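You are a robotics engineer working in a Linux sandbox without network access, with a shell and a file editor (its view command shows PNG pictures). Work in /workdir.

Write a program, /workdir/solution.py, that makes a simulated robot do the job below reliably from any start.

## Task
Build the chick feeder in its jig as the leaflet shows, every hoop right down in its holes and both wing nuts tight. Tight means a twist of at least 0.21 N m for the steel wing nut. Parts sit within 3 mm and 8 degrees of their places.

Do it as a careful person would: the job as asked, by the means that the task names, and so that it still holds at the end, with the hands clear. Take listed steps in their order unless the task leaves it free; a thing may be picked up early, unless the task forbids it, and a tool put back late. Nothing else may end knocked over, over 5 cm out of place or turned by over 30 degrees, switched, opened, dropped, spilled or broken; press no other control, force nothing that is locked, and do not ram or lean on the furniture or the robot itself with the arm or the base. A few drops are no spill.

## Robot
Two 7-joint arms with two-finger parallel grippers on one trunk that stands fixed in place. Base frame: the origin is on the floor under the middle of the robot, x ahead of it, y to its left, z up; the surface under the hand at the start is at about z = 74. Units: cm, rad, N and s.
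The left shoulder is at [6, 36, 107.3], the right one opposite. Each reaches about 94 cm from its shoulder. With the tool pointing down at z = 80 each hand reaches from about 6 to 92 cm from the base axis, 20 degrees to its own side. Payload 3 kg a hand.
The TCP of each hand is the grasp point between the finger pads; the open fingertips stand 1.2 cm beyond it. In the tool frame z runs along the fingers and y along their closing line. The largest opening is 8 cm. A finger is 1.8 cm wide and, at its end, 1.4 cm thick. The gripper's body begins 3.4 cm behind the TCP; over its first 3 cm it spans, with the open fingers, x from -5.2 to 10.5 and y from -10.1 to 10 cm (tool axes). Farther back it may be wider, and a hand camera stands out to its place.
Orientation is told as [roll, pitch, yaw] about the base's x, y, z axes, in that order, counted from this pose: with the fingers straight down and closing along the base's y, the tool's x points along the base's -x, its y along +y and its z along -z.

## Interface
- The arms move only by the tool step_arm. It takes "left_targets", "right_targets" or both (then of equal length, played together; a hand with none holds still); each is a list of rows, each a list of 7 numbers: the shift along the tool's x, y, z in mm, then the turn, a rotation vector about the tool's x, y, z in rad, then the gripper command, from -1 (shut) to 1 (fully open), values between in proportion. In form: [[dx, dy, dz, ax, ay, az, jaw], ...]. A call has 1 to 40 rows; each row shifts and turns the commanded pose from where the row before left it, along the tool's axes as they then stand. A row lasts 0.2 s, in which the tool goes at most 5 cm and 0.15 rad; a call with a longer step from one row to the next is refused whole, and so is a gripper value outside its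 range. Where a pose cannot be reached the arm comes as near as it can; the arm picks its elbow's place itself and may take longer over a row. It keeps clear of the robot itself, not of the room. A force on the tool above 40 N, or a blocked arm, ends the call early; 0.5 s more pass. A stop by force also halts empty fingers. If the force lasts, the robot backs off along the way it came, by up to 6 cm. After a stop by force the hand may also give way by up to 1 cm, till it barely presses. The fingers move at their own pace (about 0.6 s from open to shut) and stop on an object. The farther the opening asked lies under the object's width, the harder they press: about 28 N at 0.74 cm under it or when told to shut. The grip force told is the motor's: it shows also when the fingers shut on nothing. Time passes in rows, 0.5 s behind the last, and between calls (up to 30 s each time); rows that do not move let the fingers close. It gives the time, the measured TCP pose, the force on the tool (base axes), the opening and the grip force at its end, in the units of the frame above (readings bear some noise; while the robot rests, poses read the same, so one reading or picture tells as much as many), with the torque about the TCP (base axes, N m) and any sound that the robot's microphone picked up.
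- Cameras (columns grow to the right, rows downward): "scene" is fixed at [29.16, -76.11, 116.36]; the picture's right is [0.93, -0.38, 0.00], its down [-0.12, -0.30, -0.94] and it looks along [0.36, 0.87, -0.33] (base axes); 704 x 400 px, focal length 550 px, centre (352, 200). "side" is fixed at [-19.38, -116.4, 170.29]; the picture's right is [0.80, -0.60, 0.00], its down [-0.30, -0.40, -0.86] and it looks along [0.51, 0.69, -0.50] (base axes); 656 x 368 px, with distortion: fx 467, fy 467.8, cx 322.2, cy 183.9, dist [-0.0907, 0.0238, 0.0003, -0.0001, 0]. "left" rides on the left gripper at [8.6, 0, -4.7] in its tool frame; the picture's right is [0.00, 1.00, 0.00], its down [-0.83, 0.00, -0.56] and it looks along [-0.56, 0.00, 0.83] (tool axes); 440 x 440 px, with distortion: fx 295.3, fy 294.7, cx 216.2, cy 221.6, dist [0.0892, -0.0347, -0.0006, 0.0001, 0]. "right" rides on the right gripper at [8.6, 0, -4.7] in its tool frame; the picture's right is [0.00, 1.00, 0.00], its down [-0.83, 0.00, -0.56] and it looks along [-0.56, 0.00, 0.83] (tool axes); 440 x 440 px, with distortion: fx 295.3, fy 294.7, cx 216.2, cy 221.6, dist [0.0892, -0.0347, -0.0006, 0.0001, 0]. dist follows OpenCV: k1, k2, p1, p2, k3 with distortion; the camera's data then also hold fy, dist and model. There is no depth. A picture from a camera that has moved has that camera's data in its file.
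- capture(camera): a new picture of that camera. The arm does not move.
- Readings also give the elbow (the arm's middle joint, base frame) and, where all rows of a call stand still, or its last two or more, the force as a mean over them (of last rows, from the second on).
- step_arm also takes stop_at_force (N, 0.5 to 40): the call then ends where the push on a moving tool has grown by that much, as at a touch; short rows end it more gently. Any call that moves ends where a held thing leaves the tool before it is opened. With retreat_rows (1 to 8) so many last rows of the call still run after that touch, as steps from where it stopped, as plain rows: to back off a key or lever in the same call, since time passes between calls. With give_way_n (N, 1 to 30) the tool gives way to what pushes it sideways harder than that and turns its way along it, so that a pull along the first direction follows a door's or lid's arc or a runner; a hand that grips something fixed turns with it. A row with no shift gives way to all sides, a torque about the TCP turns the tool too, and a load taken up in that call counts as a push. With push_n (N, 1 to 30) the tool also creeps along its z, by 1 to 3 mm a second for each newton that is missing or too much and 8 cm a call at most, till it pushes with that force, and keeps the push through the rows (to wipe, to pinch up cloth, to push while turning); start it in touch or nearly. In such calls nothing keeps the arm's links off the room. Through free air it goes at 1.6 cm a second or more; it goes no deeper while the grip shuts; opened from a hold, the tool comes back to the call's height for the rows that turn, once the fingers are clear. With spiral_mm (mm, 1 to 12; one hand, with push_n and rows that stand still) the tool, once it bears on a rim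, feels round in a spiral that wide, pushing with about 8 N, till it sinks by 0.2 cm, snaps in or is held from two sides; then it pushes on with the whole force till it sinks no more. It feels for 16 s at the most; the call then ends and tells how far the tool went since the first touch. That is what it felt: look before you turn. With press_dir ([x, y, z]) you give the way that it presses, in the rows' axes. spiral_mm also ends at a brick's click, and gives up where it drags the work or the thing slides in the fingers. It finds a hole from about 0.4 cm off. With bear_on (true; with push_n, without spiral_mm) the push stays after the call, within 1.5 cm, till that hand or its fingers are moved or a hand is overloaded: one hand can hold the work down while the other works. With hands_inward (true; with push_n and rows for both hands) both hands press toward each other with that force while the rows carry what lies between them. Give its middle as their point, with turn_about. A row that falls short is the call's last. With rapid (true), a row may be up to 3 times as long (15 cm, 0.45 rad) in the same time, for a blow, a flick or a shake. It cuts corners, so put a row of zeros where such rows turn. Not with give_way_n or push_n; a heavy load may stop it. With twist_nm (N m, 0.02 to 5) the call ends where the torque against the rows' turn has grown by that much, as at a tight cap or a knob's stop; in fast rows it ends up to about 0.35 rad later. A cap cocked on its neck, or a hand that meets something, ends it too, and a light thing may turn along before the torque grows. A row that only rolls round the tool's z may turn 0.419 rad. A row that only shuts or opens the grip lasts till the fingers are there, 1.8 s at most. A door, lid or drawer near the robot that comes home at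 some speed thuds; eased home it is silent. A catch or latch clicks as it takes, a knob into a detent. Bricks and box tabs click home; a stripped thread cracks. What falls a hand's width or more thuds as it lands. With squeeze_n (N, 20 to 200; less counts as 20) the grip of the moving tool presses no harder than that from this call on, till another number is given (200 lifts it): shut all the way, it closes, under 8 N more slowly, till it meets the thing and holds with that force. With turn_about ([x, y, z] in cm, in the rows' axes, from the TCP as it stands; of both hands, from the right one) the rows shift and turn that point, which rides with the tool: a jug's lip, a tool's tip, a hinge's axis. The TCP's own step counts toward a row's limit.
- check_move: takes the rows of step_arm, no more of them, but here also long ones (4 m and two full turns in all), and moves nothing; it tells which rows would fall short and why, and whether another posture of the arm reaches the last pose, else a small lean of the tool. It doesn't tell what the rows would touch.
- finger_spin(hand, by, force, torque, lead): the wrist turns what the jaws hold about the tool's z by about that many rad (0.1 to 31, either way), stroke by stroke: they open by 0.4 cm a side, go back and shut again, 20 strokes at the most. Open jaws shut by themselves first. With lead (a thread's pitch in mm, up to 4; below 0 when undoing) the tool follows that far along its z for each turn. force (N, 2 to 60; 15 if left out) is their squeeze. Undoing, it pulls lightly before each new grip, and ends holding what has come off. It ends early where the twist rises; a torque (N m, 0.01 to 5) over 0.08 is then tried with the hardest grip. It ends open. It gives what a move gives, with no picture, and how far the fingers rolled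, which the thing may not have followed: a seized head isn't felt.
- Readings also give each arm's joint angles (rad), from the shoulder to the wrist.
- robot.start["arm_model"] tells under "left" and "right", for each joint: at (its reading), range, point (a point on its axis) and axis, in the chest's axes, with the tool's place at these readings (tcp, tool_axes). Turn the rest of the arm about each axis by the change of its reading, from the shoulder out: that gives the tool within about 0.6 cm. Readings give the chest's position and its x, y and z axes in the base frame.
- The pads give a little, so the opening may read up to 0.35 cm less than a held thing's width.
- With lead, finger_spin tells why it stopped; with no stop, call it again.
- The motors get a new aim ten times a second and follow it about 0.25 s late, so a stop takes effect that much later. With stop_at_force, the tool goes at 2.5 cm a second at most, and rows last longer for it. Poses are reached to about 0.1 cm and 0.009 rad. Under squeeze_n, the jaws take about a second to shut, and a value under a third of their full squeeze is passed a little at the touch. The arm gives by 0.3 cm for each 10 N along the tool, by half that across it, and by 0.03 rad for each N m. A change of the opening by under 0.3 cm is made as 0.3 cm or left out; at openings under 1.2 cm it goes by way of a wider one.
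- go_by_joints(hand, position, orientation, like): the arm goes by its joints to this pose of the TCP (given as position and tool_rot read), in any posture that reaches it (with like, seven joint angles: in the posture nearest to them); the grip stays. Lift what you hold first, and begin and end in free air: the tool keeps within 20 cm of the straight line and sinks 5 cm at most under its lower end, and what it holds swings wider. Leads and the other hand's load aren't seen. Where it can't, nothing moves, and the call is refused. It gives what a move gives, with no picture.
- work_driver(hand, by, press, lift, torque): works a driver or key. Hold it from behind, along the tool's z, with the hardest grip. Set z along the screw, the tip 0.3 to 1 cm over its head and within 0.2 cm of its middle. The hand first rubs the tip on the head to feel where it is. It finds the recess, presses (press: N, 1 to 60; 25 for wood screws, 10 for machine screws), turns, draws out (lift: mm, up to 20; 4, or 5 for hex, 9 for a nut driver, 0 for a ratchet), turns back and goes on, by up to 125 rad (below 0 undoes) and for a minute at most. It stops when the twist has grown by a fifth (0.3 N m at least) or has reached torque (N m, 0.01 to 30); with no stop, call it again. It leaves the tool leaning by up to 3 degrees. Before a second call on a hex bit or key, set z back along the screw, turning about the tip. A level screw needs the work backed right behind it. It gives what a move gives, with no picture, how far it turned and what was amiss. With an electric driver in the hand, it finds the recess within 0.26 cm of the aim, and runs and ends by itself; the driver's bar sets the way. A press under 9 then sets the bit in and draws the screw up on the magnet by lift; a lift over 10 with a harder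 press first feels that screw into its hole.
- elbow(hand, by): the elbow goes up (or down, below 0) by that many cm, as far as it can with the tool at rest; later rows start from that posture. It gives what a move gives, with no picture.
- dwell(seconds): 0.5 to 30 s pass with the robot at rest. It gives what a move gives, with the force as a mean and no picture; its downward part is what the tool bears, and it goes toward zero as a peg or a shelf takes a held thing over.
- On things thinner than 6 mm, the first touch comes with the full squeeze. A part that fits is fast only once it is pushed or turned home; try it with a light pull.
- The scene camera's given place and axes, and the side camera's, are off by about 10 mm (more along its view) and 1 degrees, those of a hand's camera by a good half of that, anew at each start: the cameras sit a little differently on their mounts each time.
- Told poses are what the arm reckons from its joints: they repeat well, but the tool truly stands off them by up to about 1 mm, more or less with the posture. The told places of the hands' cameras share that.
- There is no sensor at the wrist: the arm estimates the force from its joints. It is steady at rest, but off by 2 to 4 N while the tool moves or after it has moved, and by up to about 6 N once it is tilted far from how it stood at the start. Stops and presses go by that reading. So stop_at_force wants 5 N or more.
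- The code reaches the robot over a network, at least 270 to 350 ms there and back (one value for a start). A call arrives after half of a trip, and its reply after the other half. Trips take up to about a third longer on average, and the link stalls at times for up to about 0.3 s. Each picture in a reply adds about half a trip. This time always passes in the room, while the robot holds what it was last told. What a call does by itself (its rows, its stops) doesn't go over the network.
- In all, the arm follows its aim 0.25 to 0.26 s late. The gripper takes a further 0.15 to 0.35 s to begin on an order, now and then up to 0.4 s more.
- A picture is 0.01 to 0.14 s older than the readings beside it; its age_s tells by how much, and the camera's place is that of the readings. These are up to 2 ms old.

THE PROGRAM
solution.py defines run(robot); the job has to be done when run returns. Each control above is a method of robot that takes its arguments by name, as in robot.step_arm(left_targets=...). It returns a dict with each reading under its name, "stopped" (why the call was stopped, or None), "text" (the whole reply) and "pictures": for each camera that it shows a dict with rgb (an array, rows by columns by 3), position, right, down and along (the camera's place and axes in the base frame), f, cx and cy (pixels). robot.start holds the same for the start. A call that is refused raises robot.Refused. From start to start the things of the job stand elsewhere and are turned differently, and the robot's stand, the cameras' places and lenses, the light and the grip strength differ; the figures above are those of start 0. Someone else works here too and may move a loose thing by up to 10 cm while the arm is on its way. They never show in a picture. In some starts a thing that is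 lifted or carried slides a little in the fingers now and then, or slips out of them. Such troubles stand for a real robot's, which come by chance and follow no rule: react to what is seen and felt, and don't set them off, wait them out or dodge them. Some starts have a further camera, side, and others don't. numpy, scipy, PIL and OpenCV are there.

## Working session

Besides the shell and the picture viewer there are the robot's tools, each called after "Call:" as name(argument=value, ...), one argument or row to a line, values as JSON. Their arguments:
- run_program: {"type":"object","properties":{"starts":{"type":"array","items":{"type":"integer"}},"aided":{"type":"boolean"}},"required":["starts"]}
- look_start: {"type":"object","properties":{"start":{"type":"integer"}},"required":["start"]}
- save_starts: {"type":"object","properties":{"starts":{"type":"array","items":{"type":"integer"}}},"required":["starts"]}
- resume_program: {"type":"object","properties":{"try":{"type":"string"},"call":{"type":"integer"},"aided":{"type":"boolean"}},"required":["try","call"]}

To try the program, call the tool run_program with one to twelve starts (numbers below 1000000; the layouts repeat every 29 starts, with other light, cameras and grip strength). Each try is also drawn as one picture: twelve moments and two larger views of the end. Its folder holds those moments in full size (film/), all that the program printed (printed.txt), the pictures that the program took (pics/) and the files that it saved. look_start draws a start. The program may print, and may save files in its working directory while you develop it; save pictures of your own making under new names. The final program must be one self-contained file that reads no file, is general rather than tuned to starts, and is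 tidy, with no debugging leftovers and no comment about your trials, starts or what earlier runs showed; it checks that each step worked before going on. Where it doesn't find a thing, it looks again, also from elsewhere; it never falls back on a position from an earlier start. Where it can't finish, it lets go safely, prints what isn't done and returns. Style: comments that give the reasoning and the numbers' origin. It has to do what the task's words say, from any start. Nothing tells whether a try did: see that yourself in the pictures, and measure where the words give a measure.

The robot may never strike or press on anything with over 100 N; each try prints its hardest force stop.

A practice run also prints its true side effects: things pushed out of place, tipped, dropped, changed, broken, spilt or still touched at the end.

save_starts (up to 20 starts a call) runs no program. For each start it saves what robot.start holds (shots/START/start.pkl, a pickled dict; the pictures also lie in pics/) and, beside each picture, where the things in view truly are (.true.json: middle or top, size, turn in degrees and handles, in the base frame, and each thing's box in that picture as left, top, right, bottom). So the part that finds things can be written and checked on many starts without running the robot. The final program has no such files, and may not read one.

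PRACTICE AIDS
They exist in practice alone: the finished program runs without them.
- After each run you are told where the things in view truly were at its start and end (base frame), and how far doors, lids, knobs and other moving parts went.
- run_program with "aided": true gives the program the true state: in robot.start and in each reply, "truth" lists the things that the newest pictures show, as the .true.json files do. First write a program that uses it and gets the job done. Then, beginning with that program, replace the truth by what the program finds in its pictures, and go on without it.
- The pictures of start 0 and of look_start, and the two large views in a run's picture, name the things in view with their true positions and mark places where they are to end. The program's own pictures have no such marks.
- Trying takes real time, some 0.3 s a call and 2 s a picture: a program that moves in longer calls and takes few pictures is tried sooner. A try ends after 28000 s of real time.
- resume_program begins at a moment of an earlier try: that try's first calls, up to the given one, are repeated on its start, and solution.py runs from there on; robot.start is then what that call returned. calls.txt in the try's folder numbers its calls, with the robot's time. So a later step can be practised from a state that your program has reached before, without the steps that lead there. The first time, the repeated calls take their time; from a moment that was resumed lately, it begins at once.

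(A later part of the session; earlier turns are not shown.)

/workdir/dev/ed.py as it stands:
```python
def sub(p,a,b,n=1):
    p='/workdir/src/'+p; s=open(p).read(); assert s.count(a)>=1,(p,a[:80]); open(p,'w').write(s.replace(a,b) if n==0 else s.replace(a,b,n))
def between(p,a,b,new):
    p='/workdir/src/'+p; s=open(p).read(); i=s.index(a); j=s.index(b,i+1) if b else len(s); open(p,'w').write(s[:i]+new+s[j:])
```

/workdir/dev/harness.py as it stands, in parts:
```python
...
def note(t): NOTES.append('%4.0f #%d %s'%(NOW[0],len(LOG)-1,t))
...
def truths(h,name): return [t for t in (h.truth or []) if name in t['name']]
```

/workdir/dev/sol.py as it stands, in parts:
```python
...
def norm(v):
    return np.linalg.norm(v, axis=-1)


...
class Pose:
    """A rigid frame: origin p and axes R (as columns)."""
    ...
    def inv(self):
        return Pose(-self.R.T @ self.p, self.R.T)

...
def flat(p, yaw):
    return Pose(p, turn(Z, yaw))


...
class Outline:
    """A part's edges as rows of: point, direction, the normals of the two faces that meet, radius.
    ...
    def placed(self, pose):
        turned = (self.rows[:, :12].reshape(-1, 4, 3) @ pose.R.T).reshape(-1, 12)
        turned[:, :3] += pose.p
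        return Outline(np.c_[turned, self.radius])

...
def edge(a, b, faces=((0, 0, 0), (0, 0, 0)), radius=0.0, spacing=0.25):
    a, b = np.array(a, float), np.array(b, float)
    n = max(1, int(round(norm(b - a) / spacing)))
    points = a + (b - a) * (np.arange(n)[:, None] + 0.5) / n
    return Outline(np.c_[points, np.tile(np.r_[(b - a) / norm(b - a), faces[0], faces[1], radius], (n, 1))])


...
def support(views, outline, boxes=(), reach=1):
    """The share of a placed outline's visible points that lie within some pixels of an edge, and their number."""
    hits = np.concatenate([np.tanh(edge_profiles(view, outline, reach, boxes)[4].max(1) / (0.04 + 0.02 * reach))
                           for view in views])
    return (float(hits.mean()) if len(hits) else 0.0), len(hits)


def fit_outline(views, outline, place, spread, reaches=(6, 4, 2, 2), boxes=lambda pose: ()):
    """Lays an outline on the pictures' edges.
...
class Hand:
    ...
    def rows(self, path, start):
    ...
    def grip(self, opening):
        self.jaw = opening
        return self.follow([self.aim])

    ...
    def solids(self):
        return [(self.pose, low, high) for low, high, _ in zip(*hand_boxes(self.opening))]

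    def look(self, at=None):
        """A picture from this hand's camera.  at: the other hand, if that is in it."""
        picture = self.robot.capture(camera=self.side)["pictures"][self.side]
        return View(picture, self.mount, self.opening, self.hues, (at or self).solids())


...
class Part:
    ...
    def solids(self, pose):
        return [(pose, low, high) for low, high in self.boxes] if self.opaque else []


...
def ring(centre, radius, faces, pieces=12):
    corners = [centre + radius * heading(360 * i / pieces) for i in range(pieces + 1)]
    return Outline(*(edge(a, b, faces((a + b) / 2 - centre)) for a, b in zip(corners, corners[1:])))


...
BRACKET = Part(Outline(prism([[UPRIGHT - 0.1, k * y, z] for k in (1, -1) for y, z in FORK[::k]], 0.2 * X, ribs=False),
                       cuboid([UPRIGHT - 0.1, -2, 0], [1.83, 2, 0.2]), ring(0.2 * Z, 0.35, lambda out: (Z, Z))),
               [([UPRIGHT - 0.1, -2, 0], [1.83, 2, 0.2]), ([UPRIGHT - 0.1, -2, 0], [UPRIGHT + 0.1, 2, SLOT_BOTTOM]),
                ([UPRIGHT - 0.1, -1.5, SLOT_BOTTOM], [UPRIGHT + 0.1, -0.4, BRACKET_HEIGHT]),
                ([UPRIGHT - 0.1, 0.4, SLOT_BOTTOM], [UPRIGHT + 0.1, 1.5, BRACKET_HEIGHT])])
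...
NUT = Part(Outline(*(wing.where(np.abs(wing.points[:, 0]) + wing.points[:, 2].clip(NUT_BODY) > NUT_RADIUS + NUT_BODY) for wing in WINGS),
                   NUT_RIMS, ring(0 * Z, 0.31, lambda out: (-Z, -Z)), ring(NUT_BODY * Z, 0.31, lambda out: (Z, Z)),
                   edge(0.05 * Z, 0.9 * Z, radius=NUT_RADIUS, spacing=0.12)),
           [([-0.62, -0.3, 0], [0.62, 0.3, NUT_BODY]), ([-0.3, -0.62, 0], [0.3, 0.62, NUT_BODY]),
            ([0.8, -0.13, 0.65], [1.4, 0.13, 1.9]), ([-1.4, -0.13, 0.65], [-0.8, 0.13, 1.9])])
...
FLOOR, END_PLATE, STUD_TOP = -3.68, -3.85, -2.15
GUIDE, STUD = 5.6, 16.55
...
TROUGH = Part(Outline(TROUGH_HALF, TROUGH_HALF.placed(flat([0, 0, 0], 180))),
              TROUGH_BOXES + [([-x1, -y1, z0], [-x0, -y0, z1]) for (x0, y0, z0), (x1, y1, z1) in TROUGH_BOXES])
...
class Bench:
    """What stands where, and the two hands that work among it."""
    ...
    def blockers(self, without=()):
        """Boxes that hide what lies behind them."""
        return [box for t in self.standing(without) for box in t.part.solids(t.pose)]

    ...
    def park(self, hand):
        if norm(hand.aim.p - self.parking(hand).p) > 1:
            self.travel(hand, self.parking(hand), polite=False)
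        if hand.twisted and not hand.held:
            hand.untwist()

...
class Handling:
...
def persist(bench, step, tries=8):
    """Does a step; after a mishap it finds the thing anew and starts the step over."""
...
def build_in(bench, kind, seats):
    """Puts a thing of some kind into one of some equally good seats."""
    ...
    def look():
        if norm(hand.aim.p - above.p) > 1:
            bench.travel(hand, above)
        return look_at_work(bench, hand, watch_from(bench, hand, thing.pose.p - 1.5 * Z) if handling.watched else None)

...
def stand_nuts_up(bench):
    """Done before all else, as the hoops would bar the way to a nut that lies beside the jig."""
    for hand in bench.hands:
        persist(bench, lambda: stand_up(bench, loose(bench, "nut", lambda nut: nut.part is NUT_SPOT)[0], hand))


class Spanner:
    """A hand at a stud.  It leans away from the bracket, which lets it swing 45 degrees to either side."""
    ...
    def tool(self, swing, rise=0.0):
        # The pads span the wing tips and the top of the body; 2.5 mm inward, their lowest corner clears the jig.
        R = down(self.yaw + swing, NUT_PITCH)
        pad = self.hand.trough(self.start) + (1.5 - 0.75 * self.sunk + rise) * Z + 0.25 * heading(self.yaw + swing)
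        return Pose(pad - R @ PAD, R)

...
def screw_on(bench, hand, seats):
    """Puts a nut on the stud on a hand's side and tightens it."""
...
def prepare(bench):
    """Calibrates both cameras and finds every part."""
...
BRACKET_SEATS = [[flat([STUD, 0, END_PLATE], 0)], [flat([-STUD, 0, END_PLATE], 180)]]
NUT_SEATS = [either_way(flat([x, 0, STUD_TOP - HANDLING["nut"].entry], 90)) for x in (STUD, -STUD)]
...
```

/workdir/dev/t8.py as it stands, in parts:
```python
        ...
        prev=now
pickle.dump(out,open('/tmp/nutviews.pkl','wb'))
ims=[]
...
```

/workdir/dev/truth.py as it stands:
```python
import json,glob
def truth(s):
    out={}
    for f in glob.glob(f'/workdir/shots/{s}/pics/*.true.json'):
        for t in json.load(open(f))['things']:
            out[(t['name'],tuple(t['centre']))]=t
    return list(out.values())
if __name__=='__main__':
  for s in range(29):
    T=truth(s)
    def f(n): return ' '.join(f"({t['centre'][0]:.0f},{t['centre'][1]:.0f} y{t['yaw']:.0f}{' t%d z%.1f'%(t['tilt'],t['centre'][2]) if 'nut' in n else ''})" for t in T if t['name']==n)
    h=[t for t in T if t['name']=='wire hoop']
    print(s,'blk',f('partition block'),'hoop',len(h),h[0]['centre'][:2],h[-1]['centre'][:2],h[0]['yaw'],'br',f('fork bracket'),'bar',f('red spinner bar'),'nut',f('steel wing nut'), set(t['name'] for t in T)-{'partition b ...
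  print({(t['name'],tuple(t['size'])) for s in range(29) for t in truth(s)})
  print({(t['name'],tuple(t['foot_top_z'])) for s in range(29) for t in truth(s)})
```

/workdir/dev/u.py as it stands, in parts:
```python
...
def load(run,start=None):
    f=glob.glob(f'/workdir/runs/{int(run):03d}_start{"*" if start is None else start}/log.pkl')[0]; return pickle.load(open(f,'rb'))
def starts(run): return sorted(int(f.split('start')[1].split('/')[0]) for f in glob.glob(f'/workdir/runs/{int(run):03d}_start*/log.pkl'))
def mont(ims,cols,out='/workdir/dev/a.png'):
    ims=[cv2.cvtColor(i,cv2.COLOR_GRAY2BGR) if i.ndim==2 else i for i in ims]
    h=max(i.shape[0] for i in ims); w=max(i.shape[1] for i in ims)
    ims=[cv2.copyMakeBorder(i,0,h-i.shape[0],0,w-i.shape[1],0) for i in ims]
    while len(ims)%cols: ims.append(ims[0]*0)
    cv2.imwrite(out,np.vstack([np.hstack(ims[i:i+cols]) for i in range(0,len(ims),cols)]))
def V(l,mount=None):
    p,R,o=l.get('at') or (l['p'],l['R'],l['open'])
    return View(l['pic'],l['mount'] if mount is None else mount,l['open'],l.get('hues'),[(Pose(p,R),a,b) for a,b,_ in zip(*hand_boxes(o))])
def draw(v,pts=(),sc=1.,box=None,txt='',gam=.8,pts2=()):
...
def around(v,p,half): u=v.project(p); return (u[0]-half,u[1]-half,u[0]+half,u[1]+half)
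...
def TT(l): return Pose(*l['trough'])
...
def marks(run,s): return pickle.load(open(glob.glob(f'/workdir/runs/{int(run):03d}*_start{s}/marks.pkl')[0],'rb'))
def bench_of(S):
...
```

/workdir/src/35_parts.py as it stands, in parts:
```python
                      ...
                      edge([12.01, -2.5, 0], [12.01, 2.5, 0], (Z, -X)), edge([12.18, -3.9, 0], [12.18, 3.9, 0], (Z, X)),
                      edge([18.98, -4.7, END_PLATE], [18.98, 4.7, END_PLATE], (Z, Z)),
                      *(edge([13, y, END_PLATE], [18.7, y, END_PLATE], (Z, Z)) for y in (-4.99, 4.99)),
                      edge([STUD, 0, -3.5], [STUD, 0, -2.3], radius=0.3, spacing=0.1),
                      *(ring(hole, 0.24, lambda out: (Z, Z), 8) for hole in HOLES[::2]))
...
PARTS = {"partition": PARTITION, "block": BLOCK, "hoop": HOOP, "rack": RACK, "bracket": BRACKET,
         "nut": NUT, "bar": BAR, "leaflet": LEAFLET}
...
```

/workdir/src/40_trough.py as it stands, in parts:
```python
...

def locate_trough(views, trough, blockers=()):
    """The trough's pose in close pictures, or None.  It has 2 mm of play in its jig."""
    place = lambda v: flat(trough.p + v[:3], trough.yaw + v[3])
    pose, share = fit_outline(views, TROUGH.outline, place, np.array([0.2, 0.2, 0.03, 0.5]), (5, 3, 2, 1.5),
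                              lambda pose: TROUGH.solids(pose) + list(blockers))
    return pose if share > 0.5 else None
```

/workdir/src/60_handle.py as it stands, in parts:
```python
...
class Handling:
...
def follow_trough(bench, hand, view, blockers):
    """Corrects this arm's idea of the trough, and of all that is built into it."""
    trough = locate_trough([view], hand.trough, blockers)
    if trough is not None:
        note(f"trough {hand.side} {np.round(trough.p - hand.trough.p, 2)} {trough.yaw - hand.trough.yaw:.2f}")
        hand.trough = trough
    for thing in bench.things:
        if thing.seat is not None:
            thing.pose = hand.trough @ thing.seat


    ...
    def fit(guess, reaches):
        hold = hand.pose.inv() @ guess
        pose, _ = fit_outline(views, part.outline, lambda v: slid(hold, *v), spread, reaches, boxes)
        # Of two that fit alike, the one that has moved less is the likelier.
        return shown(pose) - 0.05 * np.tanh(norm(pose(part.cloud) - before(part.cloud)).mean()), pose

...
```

View /workdir/dev/a.png

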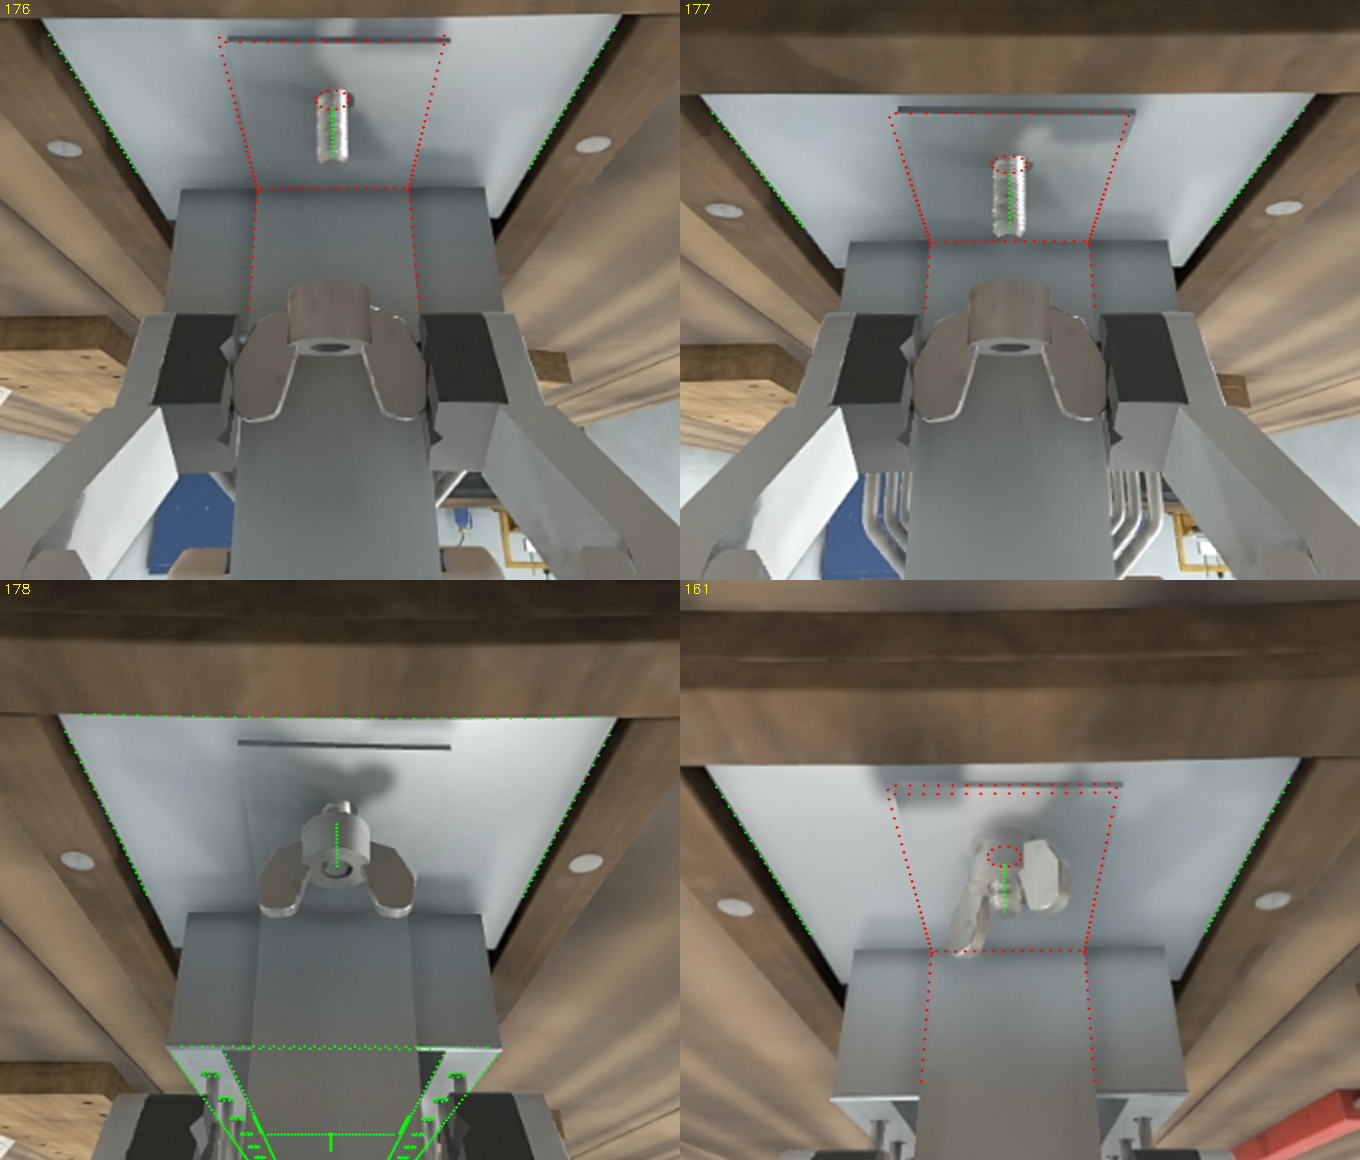

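```bash
cd /workdir/dev; cat > t10.py <<'E'
from u import *
ims=[]
E=Outline(edge([12.18,-4.1,END_PLATE],[12.18,4.1,END_PLATE]),*(edge([12.18,y,END_PLATE],[12.18,y,0]) for y in (-4.137,4.137)),ring(np.array([STUD,0,STUD_TOP]),0.2,lambda o:(Z,Z),10))
for s,i in ((129,178),(129,176),(131,179),(126,158)):
    L=load(36,s); l=L[i]; v=V(l); T=TT(L[i+1]); k=np.sign(T.inv()(l['p'])[0]); F=T@flat([0,0,0],0 if k>0 else 180)
    ims.append(draw(v,F(E.points),3,around(v,F([14.5,0,-2.5]),110),str(i)))
mont(ims,2)
E
python t10.py
```

```text
(no output)
```

View /workdir/dev/a.png

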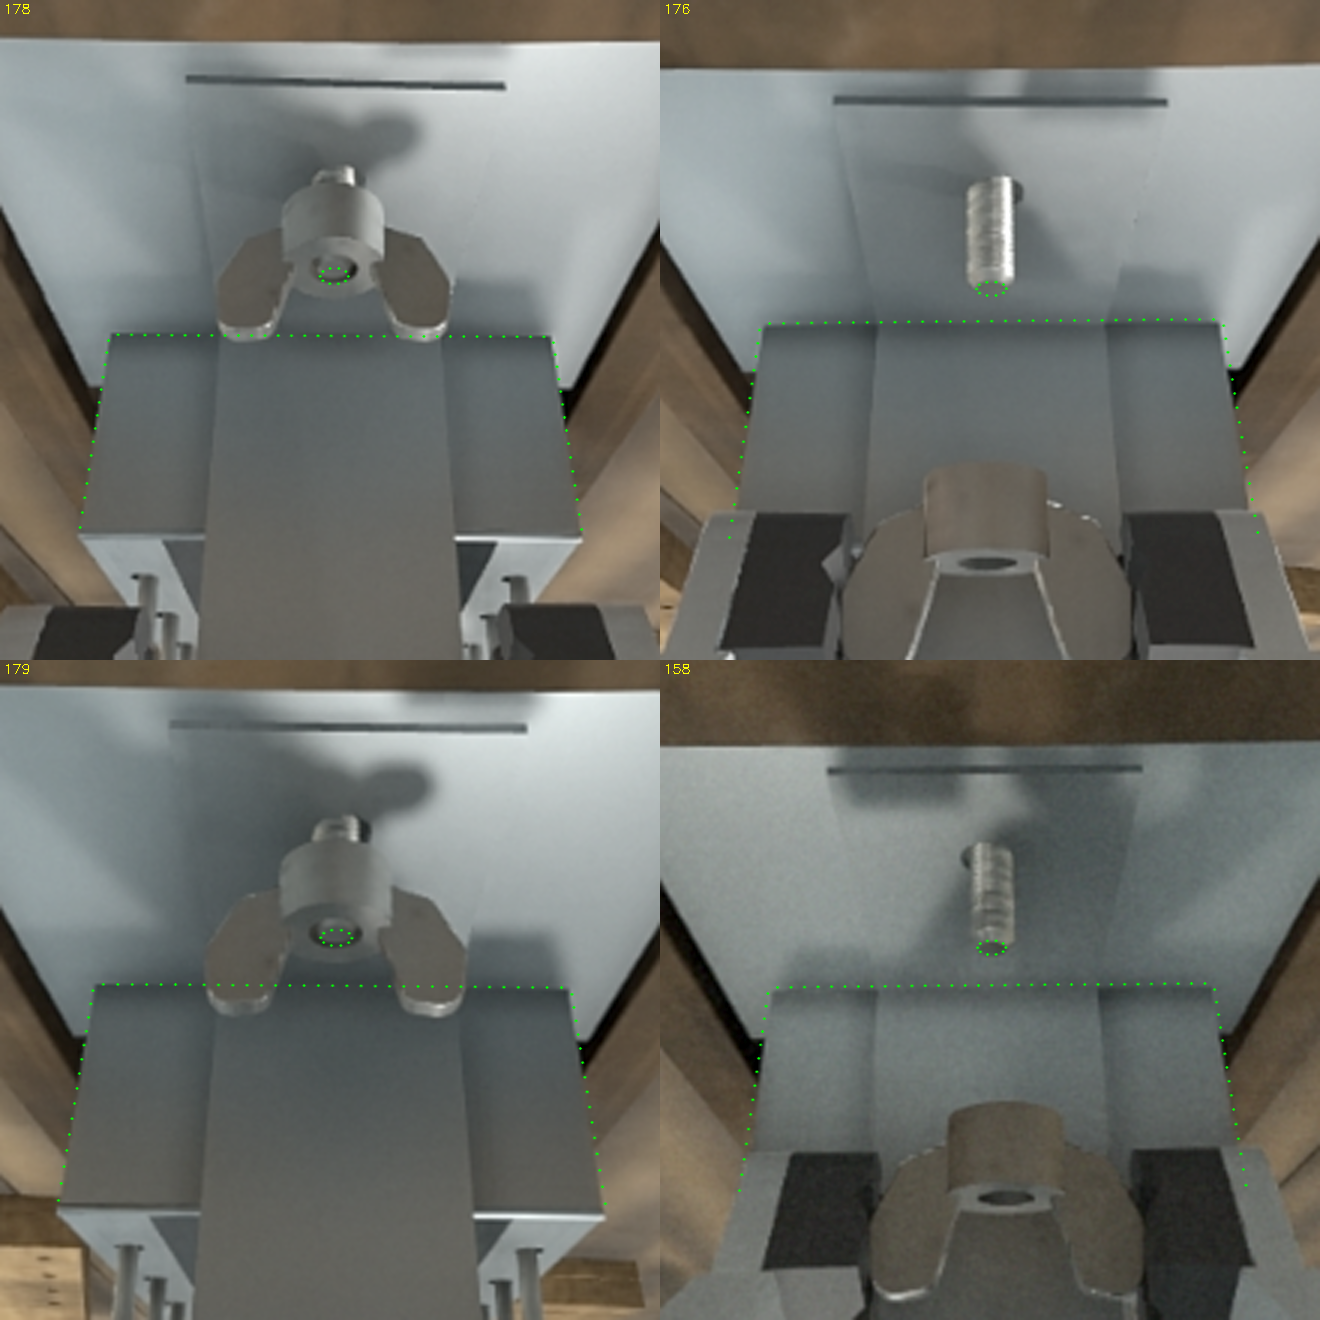

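```bash
cd /workdir/dev; cat > t9.py <<'E'
from u import *
import pickle,time
out=pickle.load(open('/tmp/nutviews.pkl','rb'))
EXTRA=Outline(edge([12.18,-4,END_PLATE],[12.18,4,END_PLATE],(X,X),spacing=.15),*(edge([12.18,4.137*k,END_PLATE+.2],[12.18,4.137*k,-.2],(X,k*Y)) for k in (-1,1)),edge([STUD,0,-3.5],[STUD,0,-2.3],radius=0.3,spacing=0.1))
O=Outline(TROUGH.outline,EXTRA,EXTRA.placed(flat([0,0,0],180)))
def loc(v,G,blk,sz,reaches):
    place=lambda u: flat(G.p+u[:3],G.yaw+u[3])
    return fit_outline([v],O,place,np.array([0.2,0.2,sz,0.5]),reaches,lambda p:TROUGH.solids(p)+blk)
rng=np.random.default_rng(0)
for sz,reaches in ((.03,(5,3,2,1.5)),(.1,(5,3,2,1.5)),(.1,(8,5,3,2,1.5))):
  bad=0;n=0;D=[];S=[];SB=[]
  for run,s,i,(a,b,c) in out:
    if (s,i)==(128,196): continue
    T=TT(a); k=np.sign(T.inv()(a['p'])[0]); best=[]
    for l in (a,b):
      v=V(l); blk=NUT.solids(Pose(l['p'],l['R'])@Pose(*l['hold'][1:]))+BRACKET.solids(T@flat([k*STUD,0,END_PLATE],0 if k>0 else 180))
      fits=[loc(v,T@Pose(rng.uniform(-1,1,3)*[.2,.15,.15]*(j>0)),blk,sz,reaches) for j in range(5)]
      P=np.array([T.inv()(P([k*STUD,0,0])) for P,_ in fits]); sh=np.array([f[1] for f in fits]); m=P[sh.argmax()]; best.append(m)
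      w=norm(P-m)>.1; bad+=w.sum(); n+=5; S.append(sh.max()); SB+=list(sh[w])
    D.append(best[1]-best[0])
  print(sz,reaches,bad,n,'a-b',np.mean(D,0),np.std(D,0),'share',np.percentile(S,[0,10,50]),'bad',np.percentile(SB,[10,50,90]) if SB else '')
E
python t9.py
```

```text
0.03 (5, 3, 2, 1.5) 116 360 a-b [0.001 0.001 0.019] [0.051 0.018 0.066] share [0.624 0.864 0.935] bad [0.598 0.724 0.951]
0.1 (5, 3, 2, 1.5) 87 360 a-b [ 0.003 -0.011  0.008] [0.149 0.055 0.055] share [0.645 0.862 0.939] bad [0.588 0.68  0.743]
0.1 (8, 5, 3, 2, 1.5) 53 360 a-b [0.002 0.01  0.007] [0.132 0.053 0.054] share [0.624 0.866 0.935] bad [0.598 0.671 0.726]
```

```bash
cd /workdir/dev; python - <<'E'
from ed import *
sub('35_parts.py','''                      edge([18.98, -4.7, END_PLATE]''','''                      edge([12.18, -4, END_PLATE], [12.18, 4, END_PLATE], (X, X), spacing=0.15),
                      *(edge([12.18, 4.137 * k, -3.6], [12.18, 4.137 * k, -0.2], (X, k * Y)) for k in (-1, 1)),
                      edge([18.98, -4.7, END_PLATE]''')
sub('35_parts.py','radius=0.3, spacing=0.1)','radius=0.3, spacing=0.05)')
between('40_trough.py','def locate_trough',None,'''def locate_trough(view, trough, blockers):
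    """The trough's pose in a close picture, or None.  It has 2 mm of play in its jig."""
    fits = []
    # The jig's edges run 2 mm beside the end plates' and may be taken for them, so a poor fit is begun anew nearby.
    for aside, rise in itertools.product((0, 0.15, -0.15), (0, -0.15, 0.15)):
        start = trough([0, aside, rise])
        fits.append(fit_outline([view], TROUGH.outline, lambda v: flat(start + v[:3], trough.yaw + v[3]),
                                np.array([0.2, 0.2, 0.03, 0.5]), (5, 3, 2, 1.5), lambda pose: TROUGH.solids(pose) + blockers))
        if fits[0][1] > 0.88:
            break
    pose, share = max(fits, key=lambda fit: fit[1] - 0.2 * norm(fit[0].p - trough.p))
    return pose if share > 0.5 else None

''')
sub('60_handle.py','locate_trough([view], hand.trough, blockers)','locate_trough(view, hand.trough, blockers)')
E
cd ..; dev/build.sh e20; cd dev; cat > t11.py <<'E'
from u import *
import time
from multiprocessing import Pool
def one(a):
    run,s=a; L=load(run,s); M=marks(run,s); rows=[]
    for i,l in enumerate(L):
        if l['tag']!='look_at_work' or i%2: continue
        S=[m for m in M if m['t']<=l['t']][-1]; B=bench_of(S); T=TT(l)
        for t in B.things:
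            if t.seat is not None: t.pose=T@t.seat
        blk=B.blockers([B.trough])
        if l['hold']: blk+=PARTS[l['hold'][0]].solids(Pose(l['p'],l['R'])@Pose(*l['hold'][1:]))
        v=V(l); t0=time.time(); P=locate_trough(v,T,blk); dt=time.time()-t0
        P0,sh0=fit_outline([v],TROUGH.outline,lambda u:flat(T.p+u[:3],T.yaw+u[3]),np.array([.2,.2,.03,.5]),(5,3,2,1.5),lambda p:TROUGH.solids(p)+blk)
        sh=support([v],TROUGH.outline.placed(P),TROUGH.solids(P)+blk)[0] if P else 0
        kind=(l['hold'] or ['none'])[0]+('-w' if l.get('at') else '')
        rows.append((kind,sh0,sh,dt,(P.p-P0.p) if P else np.zeros(3),s,i))
    return rows
if __name__=='__main__':
    R=sum(Pool(8).map(one,[(36,s) for s in starts(36)]),[])
    for k in sorted({r[0] for r in R}):
        r=[x for x in R if x[0]==k]; print(k,len(r),np.percentile([x[1] for x in r],[0,10,50]),np.percentile([x[2] for x in r],[0,10,50]),'t %.2f'%np.mean([x[3] for x in r]),'moved',np.mean([norm(x[4])>.08 for x in r]).round(2),[(x[5],x[6],round(x[1],2),round(x[2],2),np.round(x[4],2).tolist()) for x in r if norm(x[4])>.08][:3])
E
OMP_NUM_THREADS=1 python t11.py; nproc
```

```text
bar 12 [0.808 0.823 0.849] [0.809 0.824 0.85 ] t 0.92 moved 0.0 []
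bracket 28 [0.745 0.776 0.816] [0.747 0.776 0.816] t 0.94 moved 0.0 []
hoop 98 [0.824 0.849 0.897] [0.829 0.851 0.897] t 0.51 moved 0.03 [(125, 76, 0.87, 0.88, [0.05, 0.03, -0.07]), (125, 112, 0.83, 0.85, [0.04, -0.02, -0.08]), (134, 134, 0.82, 0.84, [0.04, -0.05, -0.09])]
none 180 [0.704 0.828 0.888] [0.752 0.841 0.893] t 0.46 moved 0.07 [(125, 226, 0.82, 0.87, [-0.13, 0.06, -0.17]), (125, 232, 0.81, 0.9, [0.14, -0.23, -0.12]), (125, 234, 0.8, 0.9, [0.19, -0.16, -0.1])]
none-w 185 [0.847 0.866 0.901] [0.847 0.866 0.901] t 0.56 moved 0.0 []
nut 80 [0.34  0.575 0.806] [0.    0.799 0.86 ] t 0.73 moved 0.44 [(125, 152, 0.85, 0.86, [-0.02, -0.13, -0.07]), (125, 154, 0.59, 0.85, [0.14, 0.13, -0.23]), (125, 156, 0.58, 0.87, [0.13, 0.09, -0.23])]
partition 25 [0.799 0.809 0.87 ] [0.804 0.833 0.876] t 0.76 moved 0.24 [(125, 56, 0.84, 0.85, [0.04, -0.01, -0.07]), (125, 58, 0.8, 0.83, [0.05, 0.02, -0.09]), (127, 58, 0.8, 0.83, [0.07, -0.03, -0.17])]
2
```

```bash
cd /workdir/dev; sed -i 's/if fits\[0\]\[1\] > 0.88:/if fits[0][1] > 0.85:/' ../src/40_trough.py; cat > e22.py <<'E'
# nuts and brackets only; a picture at each grip of the spin-down
def _shut(s):
    h=s.hand; h.grip(0); TAG[0]='shut'; h.look(); TAG[0]=''
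    want=s.tool(s.swing); d=want.inv()@h.pose
    t=[t for t in truths(h,'nut') if norm(t['centre']-s.nut.pose.p)<3]
    note(f"shut swing {s.swing:.0f} w {h.opening} off {h.pose.p-want.p} rot {np.round(Rotation.from_matrix(d.R).as_rotvec(degrees=True),1)} F {h.force} nut {[(x['centre'],x['yaw'],x['tilt']) for x in t]} want {h.trough(s.start)}")
Spanner.shut=_shut
def main(robot):
    B=Bench(robot); prepare(B)
    try:
        stand_nuts_up(B)
        for seats in BRACKET_SEATS: persist(B,lambda:build_in(B,'bracket',seats))
        for h,seats in zip(B.hands,NUT_SEATS): persist(B,lambda:screw_on(B,h,seats),2)
    except Trouble as e: print('TROUBLE',e)
    for h in B.hands: B.park(h)
E
cd ..; dev/build.sh e22
```

```text
(no output)
```

Call:
run_program(
  starts=[125,128,129,131,135,127,133,124],
  aided=true,
)

```text
start 125: the program ran to its end; ended at 367 s after 187 calls; force stops 0; side effects: none; picture: runs/037_start125/film.png
truly, at the start (base frame, cm): trough partition middle [57.0, 26.2, 77.2], turned -83.0 degrees; trough partition middle [57.5, 22.3, 77.2], turned -83.0 degrees; wire hoop middle [76.6, 20.3, 77.5], turned -101.0 degrees; wire hoop middle [75.9, 17.0, 77.5], turned -101.0 degrees; wire hoop middle [75.4, 13.9, 77.5], turned -101.0 degrees; wire hoop middle [74.8, 10.7, 77.5], turned -101.0 degrees; wire hoop middle [74.2, 7.6, 77.5], turned -101.0 degrees; wire hoop middle [73.6, 4.6, 77.5], turned -101.0 degrees; wire hoop middle [73.0, 1.3, 77.5], turned -101.0 degrees; wire hoop middle [72.5, -1.7, 77.5], turned -101.0 degrees; fork bracket middle [53.2, -39.5, 80.2], turned -31.0 degrees; fork bracket middle [71.7, -36.8, 80.2], turned -152.0 degrees; red spinner bar middle [44.7, -1.4, 74.8], turned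 74.0 degrees; steel wing nut middle [72.0, -15.7, 74.7], turned 60.0 degrees; steel wing nut middle [72.5, -26.9, 74.7], turned -145.0 degrees; feeder trough middle [59.0, -7.0, 77.3], turned -90.0 degrees
truly, at the end (base frame, cm): trough partition middle [57.0, 26.2, 77.2], turned -83.0 degrees; trough partition middle [57.5, 22.3, 77.2], turned -83.0 degrees; wire hoop middle [76.6, 20.3, 77.5], turned -101.0 degrees; wire hoop middle [75.9, 17.0, 77.5], turned -101.0 degrees; wire hoop middle [75.4, 13.9, 77.5], turned -101.0 degrees; wire hoop middle [74.8, 10.7, 77.5], turned -101.0 degrees; wire hoop middle [74.2, 7.6, 77.5], turned -101.0 degrees; wire hoop middle [73.6, 4.6, 77.5], turned -101.0 degrees; wire hoop middle [73.0, 1.3, 77.5], turned -101.0 degrees; wire hoop middle [72.5, -1.7, 77.5], turned -101.0 degrees; fork bracket middle [59.1, -22.4, 81.7], turned -90.0 degrees; fork bracket middle [59.0, 8.4, 81.7], turned 89.0 degrees; red spinner bar middle [44.7, -1.4, 74.8], turned 74.0 degrees; steel wing nut middle [41.8, 11.8, 75.0], turned -40.0 degrees; steel wing nut middle [40.1, -27.2, 75.0], turned 16.0 degrees; partition block middle [57.3, 24.2, 75.0], turned -83.0 degrees
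the nut is not where it seemed to be: looking again
the nut is out of the hand's reach: looking again
TROUBLE a step went wrong 2 times

start 128: the program ran to its end; ended at 1147 s after 603 calls; force stops 0; side effects: none; picture: runs/037_start128/film.png
truly, at the start (base frame, cm): trough partition middle [57.1, 25.6, 77.2], turned -126.0 degrees; trough partition middle [54.7, 22.4, 77.2], turned -126.0 degrees; wire hoop middle [72.1, 21.0, 77.5], turned -79.0 degrees; wire hoop middle [72.7, 17.8, 77.5], turned -79.0 degrees; wire hoop middle [73.3, 14.6, 77.5], turned -79.0 degrees; wire hoop middle [73.8, 11.5, 77.5], turned -79.0 degrees; wire hoop middle [74.4, 8.3, 77.5], turned -79.0 degrees; wire hoop middle [75.0, 5.3, 77.5], turned -79.0 degrees; wire hoop middle [75.6, 2.0, 77.5], turned -79.0 degrees; wire hoop middle [76.2, -1.0, 77.5], turned -79.0 degrees; fork bracket middle [48.7, -18.2, 80.2], turned 134.0 degrees; fork bracket middle [54.5, -35.4, 80.2], turned -39.0 degrees; red spinner bar middle [79.3, -19.3, 74.8], turned -99.0 degrees; steel wing nut middle [68.2, -19.3, 74.7], turned -102.0 degrees; steel wing nut middle [72.8, -17.5, 74.7], turned -98.0 degrees; partition block middle [55.9, 24.0, 75.0], turned -126.0 degrees
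truly, at the end (base frame, cm): trough partition middle [48.2, 19.2, 77.2], turned -86.0 degrees; trough partition middle [50.9, 15.4, 77.2], turned -86.0 degrees; wire hoop middle [75.3, 21.6, 77.4], turned -87.0 degrees; wire hoop middle [75.5, 17.4, 77.4], turned -87.0 degrees; wire hoop middle [75.7, 14.2, 77.4], turned -87.0 degrees; wire hoop middle [75.9, 11.0, 77.4], turned -87.0 degrees; wire hoop middle [76.1, 7.8, 77.4], turned -87.0 degrees; wire hoop middle [76.2, 5.7, 77.4], turned -87.0 degrees; wire hoop middle [76.5, 1.4, 77.4], turned -87.0 degrees; wire hoop middle [76.6, -0.7, 77.4], turned -87.0 degrees; fork bracket middle [59.2, 8.4, 81.7], turned 92.0 degrees; fork bracket middle [59.0, -22.2, 81.7], turned -88.0 degrees; red spinner bar middle [79.3, -19.3, 74.8], turned -99.0 degrees; steel wing nut middle [59.1, -23.5, 76.7], turned 138.0 degrees; steel wing nut middle [59.1, 9.7, 76.7], turned -34.0 degrees; partition block middle [50.6, 17.4, 75.0], turned -86.0 degrees

start 129: the program ran to its end; ended at 1247 s after 641 calls; force stops 0; side effects: none; picture: runs/037_start129/film.png
truly, at the start (base frame, cm): trough partition middle [48.2, 19.5, 77.2], turned -111.0 degrees; trough partition middle [46.8, 15.8, 77.2], turned -111.0 degrees; wire hoop middle [77.1, 28.4, 77.5], turned -93.0 degrees; wire hoop middle [76.9, 25.1, 77.5], turned -93.0 degrees; wire hoop middle [76.8, 21.9, 77.5], turned -93.0 degrees; wire hoop middle [76.6, 18.7, 77.5], turned -93.0 degrees; wire hoop middle [76.5, 15.5, 77.5], turned -93.0 degrees; wire hoop middle [76.3, 12.4, 77.5], turned -93.0 degrees; wire hoop middle [76.2, 9.1, 77.5], turned -93.0 degrees; wire hoop middle [76.0, 6.0, 77.5], turned -93.0 degrees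; fork bracket middle [69.3, -19.7, 80.2], turned 42.0 degrees; fork bracket middle [46.5, -19.9, 80.2], turned 66.0 degrees; red spinner bar middle [77.2, -21.1, 74.8], turned -91.0 degrees; steel wing nut middle [69.8, -11.5, 74.7], turned -112.0 degrees; steel wing nut middle [61.8, -25.8, 74.7], turned 178.0 degrees; partition block middle [47.5, 17.7, 75.0], turned -111.0 degrees
truly, at the end (base frame, cm): trough partition middle [48.2, 19.5, 77.2], turned -111.0 degrees; trough partition middle [46.8, 15.8, 77.2], turned -111.0 degrees; wire hoop middle [77.1, 28.4, 77.5], turned -93.0 degrees; wire hoop middle [76.9, 25.1, 77.5], turned -93.0 degrees; wire hoop middle [76.8, 21.9, 77.5], turned -93.0 degrees; wire hoop middle [76.6, 18.7, 77.5], turned -93.0 degrees; wire hoop middle [76.5, 15.5, 77.5], turned -93.0 degrees; wire hoop middle [76.3, 12.4, 77.5], turned -93.0 degrees; wire hoop middle [76.2, 9.1, 77.5], turned -93.0 degrees; wire hoop middle [76.0, 6.0, 77.5], turned -93.0 degrees; fork bracket middle [59.0, -17.2, 81.7], turned -90.0 degrees; fork bracket middle [59.1, 13.4, 81.7], turned 90.0 degrees; red spinner bar middle [77.2, -21.1, 74.8], turned -91.0 degrees; steel wing nut middle [59.1, 14.7, 76.7], turned 129.0 degrees; steel wing nut middle [59.1, -18.5, 76.7], turned -48.0 degrees; partition block middle [47.5, 17.7, 75.0], turned -111.0 degrees

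start 131: the program ran to its end; ended at 1129 s after 607 calls; force stops 0; side effects: none; picture: runs/037_start131/film.png
truly, at the start (base frame, cm): trough partition middle [48.5, 25.4, 77.2], turned -91.0 degrees; trough partition middle [48.5, 21.4, 77.2], turned -91.0 degrees; wire hoop middle [77.3, 32.9, 77.5], turned -102.0 degrees; wire hoop middle [76.6, 29.6, 77.5], turned -102.0 degrees; wire hoop middle [75.9, 26.5, 77.5], turned -102.0 degrees; wire hoop middle [75.3, 23.4, 77.5], turned -102.0 degrees; wire hoop middle [74.6, 20.2, 77.5], turned -102.0 degrees; wire hoop middle [74.0, 17.2, 77.5], turned -102.0 degrees; wire hoop middle [73.3, 14.0, 77.5], turned -102.0 degrees; wire hoop middle [72.6, 10.9, 77.5], turned -102.0 degrees; fork bracket middle [46.0, -32.8, 80.2], turned -93.0 degrees; fork bracket middle [57.8, -29.6, 80.2], turned -163.0 degrees; red spinner bar middle [79.1, -10.2, 74.8], turned -97.0 degrees; steel wing nut middle [69.0, 2.9, 74.7], turned -76.0 degrees; steel wing nut middle [70.4, -12.6, 74.7], turned 11.0 degrees; feeder trough middle [59.0, 3.0, 77.3], turned -90.0 degrees
truly, at the end (base frame, cm): trough partition middle [48.5, 25.3, 77.2], turned -91.0 degrees; trough partition middle [48.5, 21.4, 77.2], turned -91.0 degrees; wire hoop middle [77.3, 32.9, 77.5], turned -102.0 degrees; wire hoop middle [76.6, 29.6, 77.5], turned -102.0 degrees; wire hoop middle [75.9, 26.5, 77.5], turned -102.0 degrees; wire hoop middle [75.3, 23.4, 77.5], turned -102.0 degrees; wire hoop middle [74.6, 20.2, 77.5], turned -102.0 degrees; wire hoop middle [74.0, 17.2, 77.5], turned -102.0 degrees; wire hoop middle [73.3, 14.0, 77.5], turned -102.0 degrees; wire hoop middle [72.6, 10.9, 77.5], turned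 -102.0 degrees; fork bracket middle [59.1, -12.3, 81.7], turned -90.0 degrees; fork bracket middle [59.0, 18.3, 81.7], turned 88.0 degrees; red spinner bar middle [79.1, -10.2, 74.8], turned -97.0 degrees; steel wing nut middle [59.1, 19.6, 76.7], turned -66.0 degrees; steel wing nut middle [59.1, -13.6, 76.7], turned -53.0 degrees; partition block middle [48.5, 23.4, 75.0], turned -91.0 degrees

start 135: the program ran to its end; ended at 1254 s after 635 calls; force stops 0; side effects: none; picture: runs/037_start135/film.png
truly, at the start (base frame, cm): trough partition middle [55.8, 31.9, 77.2], turned -106.0 degrees; trough partition middle [54.6, 28.1, 77.2], turned -106.0 degrees; wire hoop middle [75.8, 26.7, 77.5], turned -97.0 degrees; wire hoop middle [75.4, 23.4, 77.5], turned -97.0 degrees; wire hoop middle [75.0, 20.2, 77.5], turned -97.0 degrees; wire hoop middle [74.6, 17.0, 77.5], turned -97.0 degrees; wire hoop middle [74.2, 13.8, 77.5], turned -97.0 degrees; wire hoop middle [73.8, 10.8, 77.5], turned -97.0 degrees; wire hoop middle [73.4, 7.5, 77.5], turned -97.0 degrees; wire hoop middle [73.1, 4.4, 77.5], turned -97.0 degrees; fork bracket middle [71.6, -24.3, 80.2], turned 28.0 degrees; fork bracket middle [47.0, -16.7, 80.2], turned 71.0 degrees; red spinner bar middle [78.0, -20.1, 74.8], turned -90.0 degrees; steel wing nut middle [68.3, -6.2, 74.7], turned 16.0 degrees; steel wing nut middle [72.2, -14.7, 74.7], turned -121.0 degrees; partition block middle [55.2, 30.0, 75.0], turned -106.0 degrees
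truly, at the end (base frame, cm): trough partition middle [55.8, 31.9, 77.2], turned -106.0 degrees; trough partition middle [54.6, 28.1, 77.2], turned -106.0 degrees; wire hoop middle [75.8, 26.7, 77.5], turned -97.0 degrees; wire hoop middle [75.4, 23.4, 77.5], turned -97.0 degrees; wire hoop middle [75.0, 20.2, 77.5], turned -97.0 degrees; wire hoop middle [74.6, 17.0, 77.5], turned -97.0 degrees; wire hoop middle [74.2, 13.8, 77.5], turned -97.0 degrees; wire hoop middle [73.8, 10.8, 77.5], turned -97.0 degrees; wire hoop middle [73.4, 7.5, 77.5], turned -97.0 degrees; wire hoop middle [73.1, 4.4, 77.5], turned -97.0 degrees; fork bracket middle [59.1, -17.3, 81.7], turned -90.0 degrees; fork bracket middle [59.0, 13.3, 81.7], turned 90.0 degrees; red spinner bar middle [78.0, -20.1, 74.8], turned -90.0 degrees; steel wing nut middle [59.1, 14.7, 76.7], turned 126.0 degrees; steel wing nut middle [59.1, -18.5, 76.7], turned 131.0 degrees; partition block middle [55.2, 30.0, 75.0], turned -106.0 degrees

start 127: the program ran to its end; ended at 1573 s after 827 calls; force stops 1, the hardest at 44 N; side effects: none; picture: runs/037_start127/film.png
truly, at the start (base frame, cm): trough partition middle [54.2, 24.6, 77.2], turned -93.0 degrees; trough partition middle [53.9, 20.6, 77.2], turned -93.0 degrees; wire hoop middle [72.7, 15.3, 77.5], turned -83.0 degrees; wire hoop middle [73.1, 12.1, 77.5], turned -83.0 degrees; wire hoop middle [73.5, 8.9, 77.5], turned -83.0 degrees; wire hoop middle [73.9, 5.7, 77.5], turned -83.0 degrees; wire hoop middle [74.2, 2.5, 77.5], turned -83.0 degrees; wire hoop middle [74.6, -0.5, 77.5], turned -83.0 degrees; wire hoop middle [75.0, -3.8, 77.5], turned -83.0 degrees; wire hoop middle [75.4, -6.9, 77.5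], turned -83.0 degrees; fork bracket middle [63.2, -38.9, 80.2], turned -80.0 degrees; fork bracket middle [51.4, -45.1, 80.2], turned -151.0 degrees; red spinner bar middle [79.4, -30.7, 74.8], turned -85.0 degrees; steel wing nut middle [72.1, -14.5, 74.7], turned 77.0 degrees; steel wing nut middle [71.0, -36.5, 74.7], turned 93.0 degrees; feeder trough middle [59.0, -12.0, 77.3], turned -90.0 degrees
truly, at the end (base frame, cm): trough partition middle [54.2, 24.6, 77.2], turned -93.0 degrees; trough partition middle [53.9, 20.6, 77.2], turned -93.0 degrees; wire hoop middle [72.7, 15.3, 77.5], turned -83.0 degrees; wire hoop middle [73.1, 12.1, 77.5], turned -83.0 degrees; wire hoop middle [73.5, 8.9, 77.5], turned -83.0 degrees; wire hoop middle [73.9, 5.7, 77.5], turned -83.0 degrees; wire hoop middle [74.2, 2.5, 77.5], turned -83.0 degrees; wire hoop middle [74.6, -0.5, 77.5], turned -83.0 degrees; wire hoop middle [75.0, -3.8, 77.5], turned -83.0 degrees; wire hoop middle [75.4, -6.9, 77.5], turned -83.0 degrees; fork bracket middle [58.9, -27.4, 81.7], turned -87.0 degrees; fork bracket middle [59.1, 3.4, 81.7], turned 91.0 degrees; red spinner bar middle [79.4, -30.7, 74.8], turned -85.0 degrees; steel wing nut middle [59.1, 4.7, 76.7], turned -65.0 degrees; steel wing nut middle [59.1, -28.5, 76.7], turned -54.0 degrees; partition block middle [54.0, 22.6, 75.0], turned -93.0 degrees

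start 133: the program ran to its end; ended at 422 s after 215 calls; force stops 0; side effects: none; picture: runs/037_start133/film.png
truly, at the start (base frame, cm): trough partition middle [55.4, 24.5, 77.2], turned -88.0 degrees; trough partition middle [55.6, 20.5, 77.2], turned -88.0 degrees; wire hoop middle [74.5, 20.1, 77.5], turned -97.0 degrees; wire hoop middle [74.1, 16.8, 77.5], turned -97.0 degrees; wire hoop middle [73.7, 13.6, 77.5], turned -97.0 degrees; wire hoop middle [73.3, 10.4, 77.5], turned -97.0 degrees; wire hoop middle [72.9, 7.3, 77.5], turned -97.0 degrees; wire hoop middle [72.5, 4.2, 77.5], turned -97.0 degrees; wire hoop middle [72.1, 0.9, 77.5], turned -97.0 degrees; wire hoop middle [71.7, -2.2, 77.5], turned -97.0 degrees; fork bracket middle [57.2, -35.2, 80.2], turned -85.0 degrees; fork bracket middle [63.8, -44.9, 80.2], turned -156.0 degrees; red spinner bar middle [42.4, -21.1, 74.8], turned 71.0 degrees; steel wing nut middle [75.3, -14.9, 74.7], turned -77.0 degrees; steel wing nut middle [69.7, -32.5, 74.7], turned 132.0 degrees; partition block middle [55.5, 22.5, 75.0], turned -88.0 degrees
truly, at the end (base frame, cm): trough partition middle [55.4, 24.5, 77.2], turned -88.0 degrees; trough partition middle [55.6, 20.5, 77.2], turned -88.0 degrees; wire hoop middle [74.5, 20.1, 77.5], turned -97.0 degrees; wire hoop middle [74.1, 16.8, 77.5], turned -97.0 degrees; wire hoop middle [73.7, 13.6, 77.5], turned -97.0 degrees; wire hoop middle [73.3, 10.4, 77.5], turned -97.0 degrees; wire hoop middle [72.9, 7.3, 77.5], turned -97.0 degrees; wire hoop middle [72.5, 4.2, 77.5], turned -97.0 degrees; wire hoop middle [72.1, 0.9, 77.5], turned -97.0 degrees; wire hoop middle [71.7, -2.2, 77.5], turned -97.0 degrees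; fork bracket middle [59.0, -22.3, 81.7], turned -90.0 degrees; fork bracket middle [58.9, 8.3, 81.7], turned 90.0 degrees; red spinner bar middle [42.4, -21.1, 74.8], turned 71.0 degrees; steel wing nut middle [40.1, -6.1, 75.0], turned -10.0 degrees; steel wing nut middle [39.9, 7.0, 75.0], turned -90.0 degrees; partition block middle [55.5, 22.5, 75.0], turned -88.0 degrees
the nut is out of the hand's reach: looking again
the nut is out of the hand's reach: looking again
TROUBLE a step went wrong 2 times

start 124: the program ran to its end; ended at 451 s after 236 calls; force stops 0; side effects: none; picture: runs/037_start124/film.png
truly, at the start (base frame, cm): trough partition middle [53.3, 16.1, 77.2], turned -128.0 degrees; trough partition middle [50.8, 12.9, 77.2], turned -128.0 degrees; wire hoop middle [78.7, 29.2, 77.5], turned -91.0 degrees; wire hoop middle [78.6, 25.9, 77.5], turned -91.0 degrees; wire hoop middle [78.6, 22.7, 77.5], turned -91.0 degrees; wire hoop middle [78.5, 19.5, 77.5], turned -91.0 degrees; wire hoop middle [78.5, 16.3, 77.5], turned -91.0 degrees; wire hoop middle [78.4, 13.2, 77.5], turned -91.0 degrees; wire hoop middle [78.3, 9.9, 77.5], turned -91.0 degrees; wire hoop middle [78.3, 6.8, 77.5], turned -91.0 degrees; fork bracket middle [76.8, -16.4, 80.2], turned 107.0 degrees; fork bracket middle [50.8, -11.7, 80.2], turned -136.0 degrees; red spinner bar middle [80.1, -36.8, 74.8], turned -175.0 degrees; steel wing nut middle [72.8, -0.1, 74.7], turned -117.0 degrees; steel wing nut middle [78.1, -27.4, 74.7], turned 47.0 degrees; partition block middle [52.1, 14.5, 75.0], turned -128.0 degrees
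truly, at the end (base frame, cm): trough partition middle [53.3, 16.1, 77.2], turned -128.0 degrees; trough partition middle [50.8, 12.9, 77.2], turned -128.0 degrees; wire hoop middle [78.7, 29.2, 77.5], turned -91.0 degrees; wire hoop middle [78.6, 25.9, 77.5], turned -91.0 degrees; wire hoop middle [78.6, 22.7, 77.5], turned -91.0 degrees; wire hoop middle [78.5, 19.5, 77.5], turned -91.0 degrees; wire hoop middle [78.5, 16.3, 77.5], turned -91.0 degrees; wire hoop middle [78.4, 13.2, 77.5], turned -91.0 degrees; wire hoop middle [78.3, 9.9, 77.5], turned -91.0 degrees; wire hoop middle [78.3, 6.8, 77.5], turned -91.0 degrees; fork bracket middle [64.0, 13.3, 81.7], turned 91.0 degrees; fork bracket middle [43.8, -13.5, 76.0], turned -114.0 degrees; red spinner bar middle [80.1, -36.8, 74.8], turned -175.0 degrees; steel wing nut middle [39.1, -0.5, 75.0], turned 153.0 degrees; steel wing nut middle [50.5, -28.6, 75.0], turned -137.0 degrees; partition block middle [52.1, 14.5, 75.0], turned -128.0 degrees
the nut slipped out of the jaws: looking again
the bracket slipped out of the jaws: looking again
the bracket slipped out of the jaws: looking again
TROUBLE the bracket is not to be found
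```

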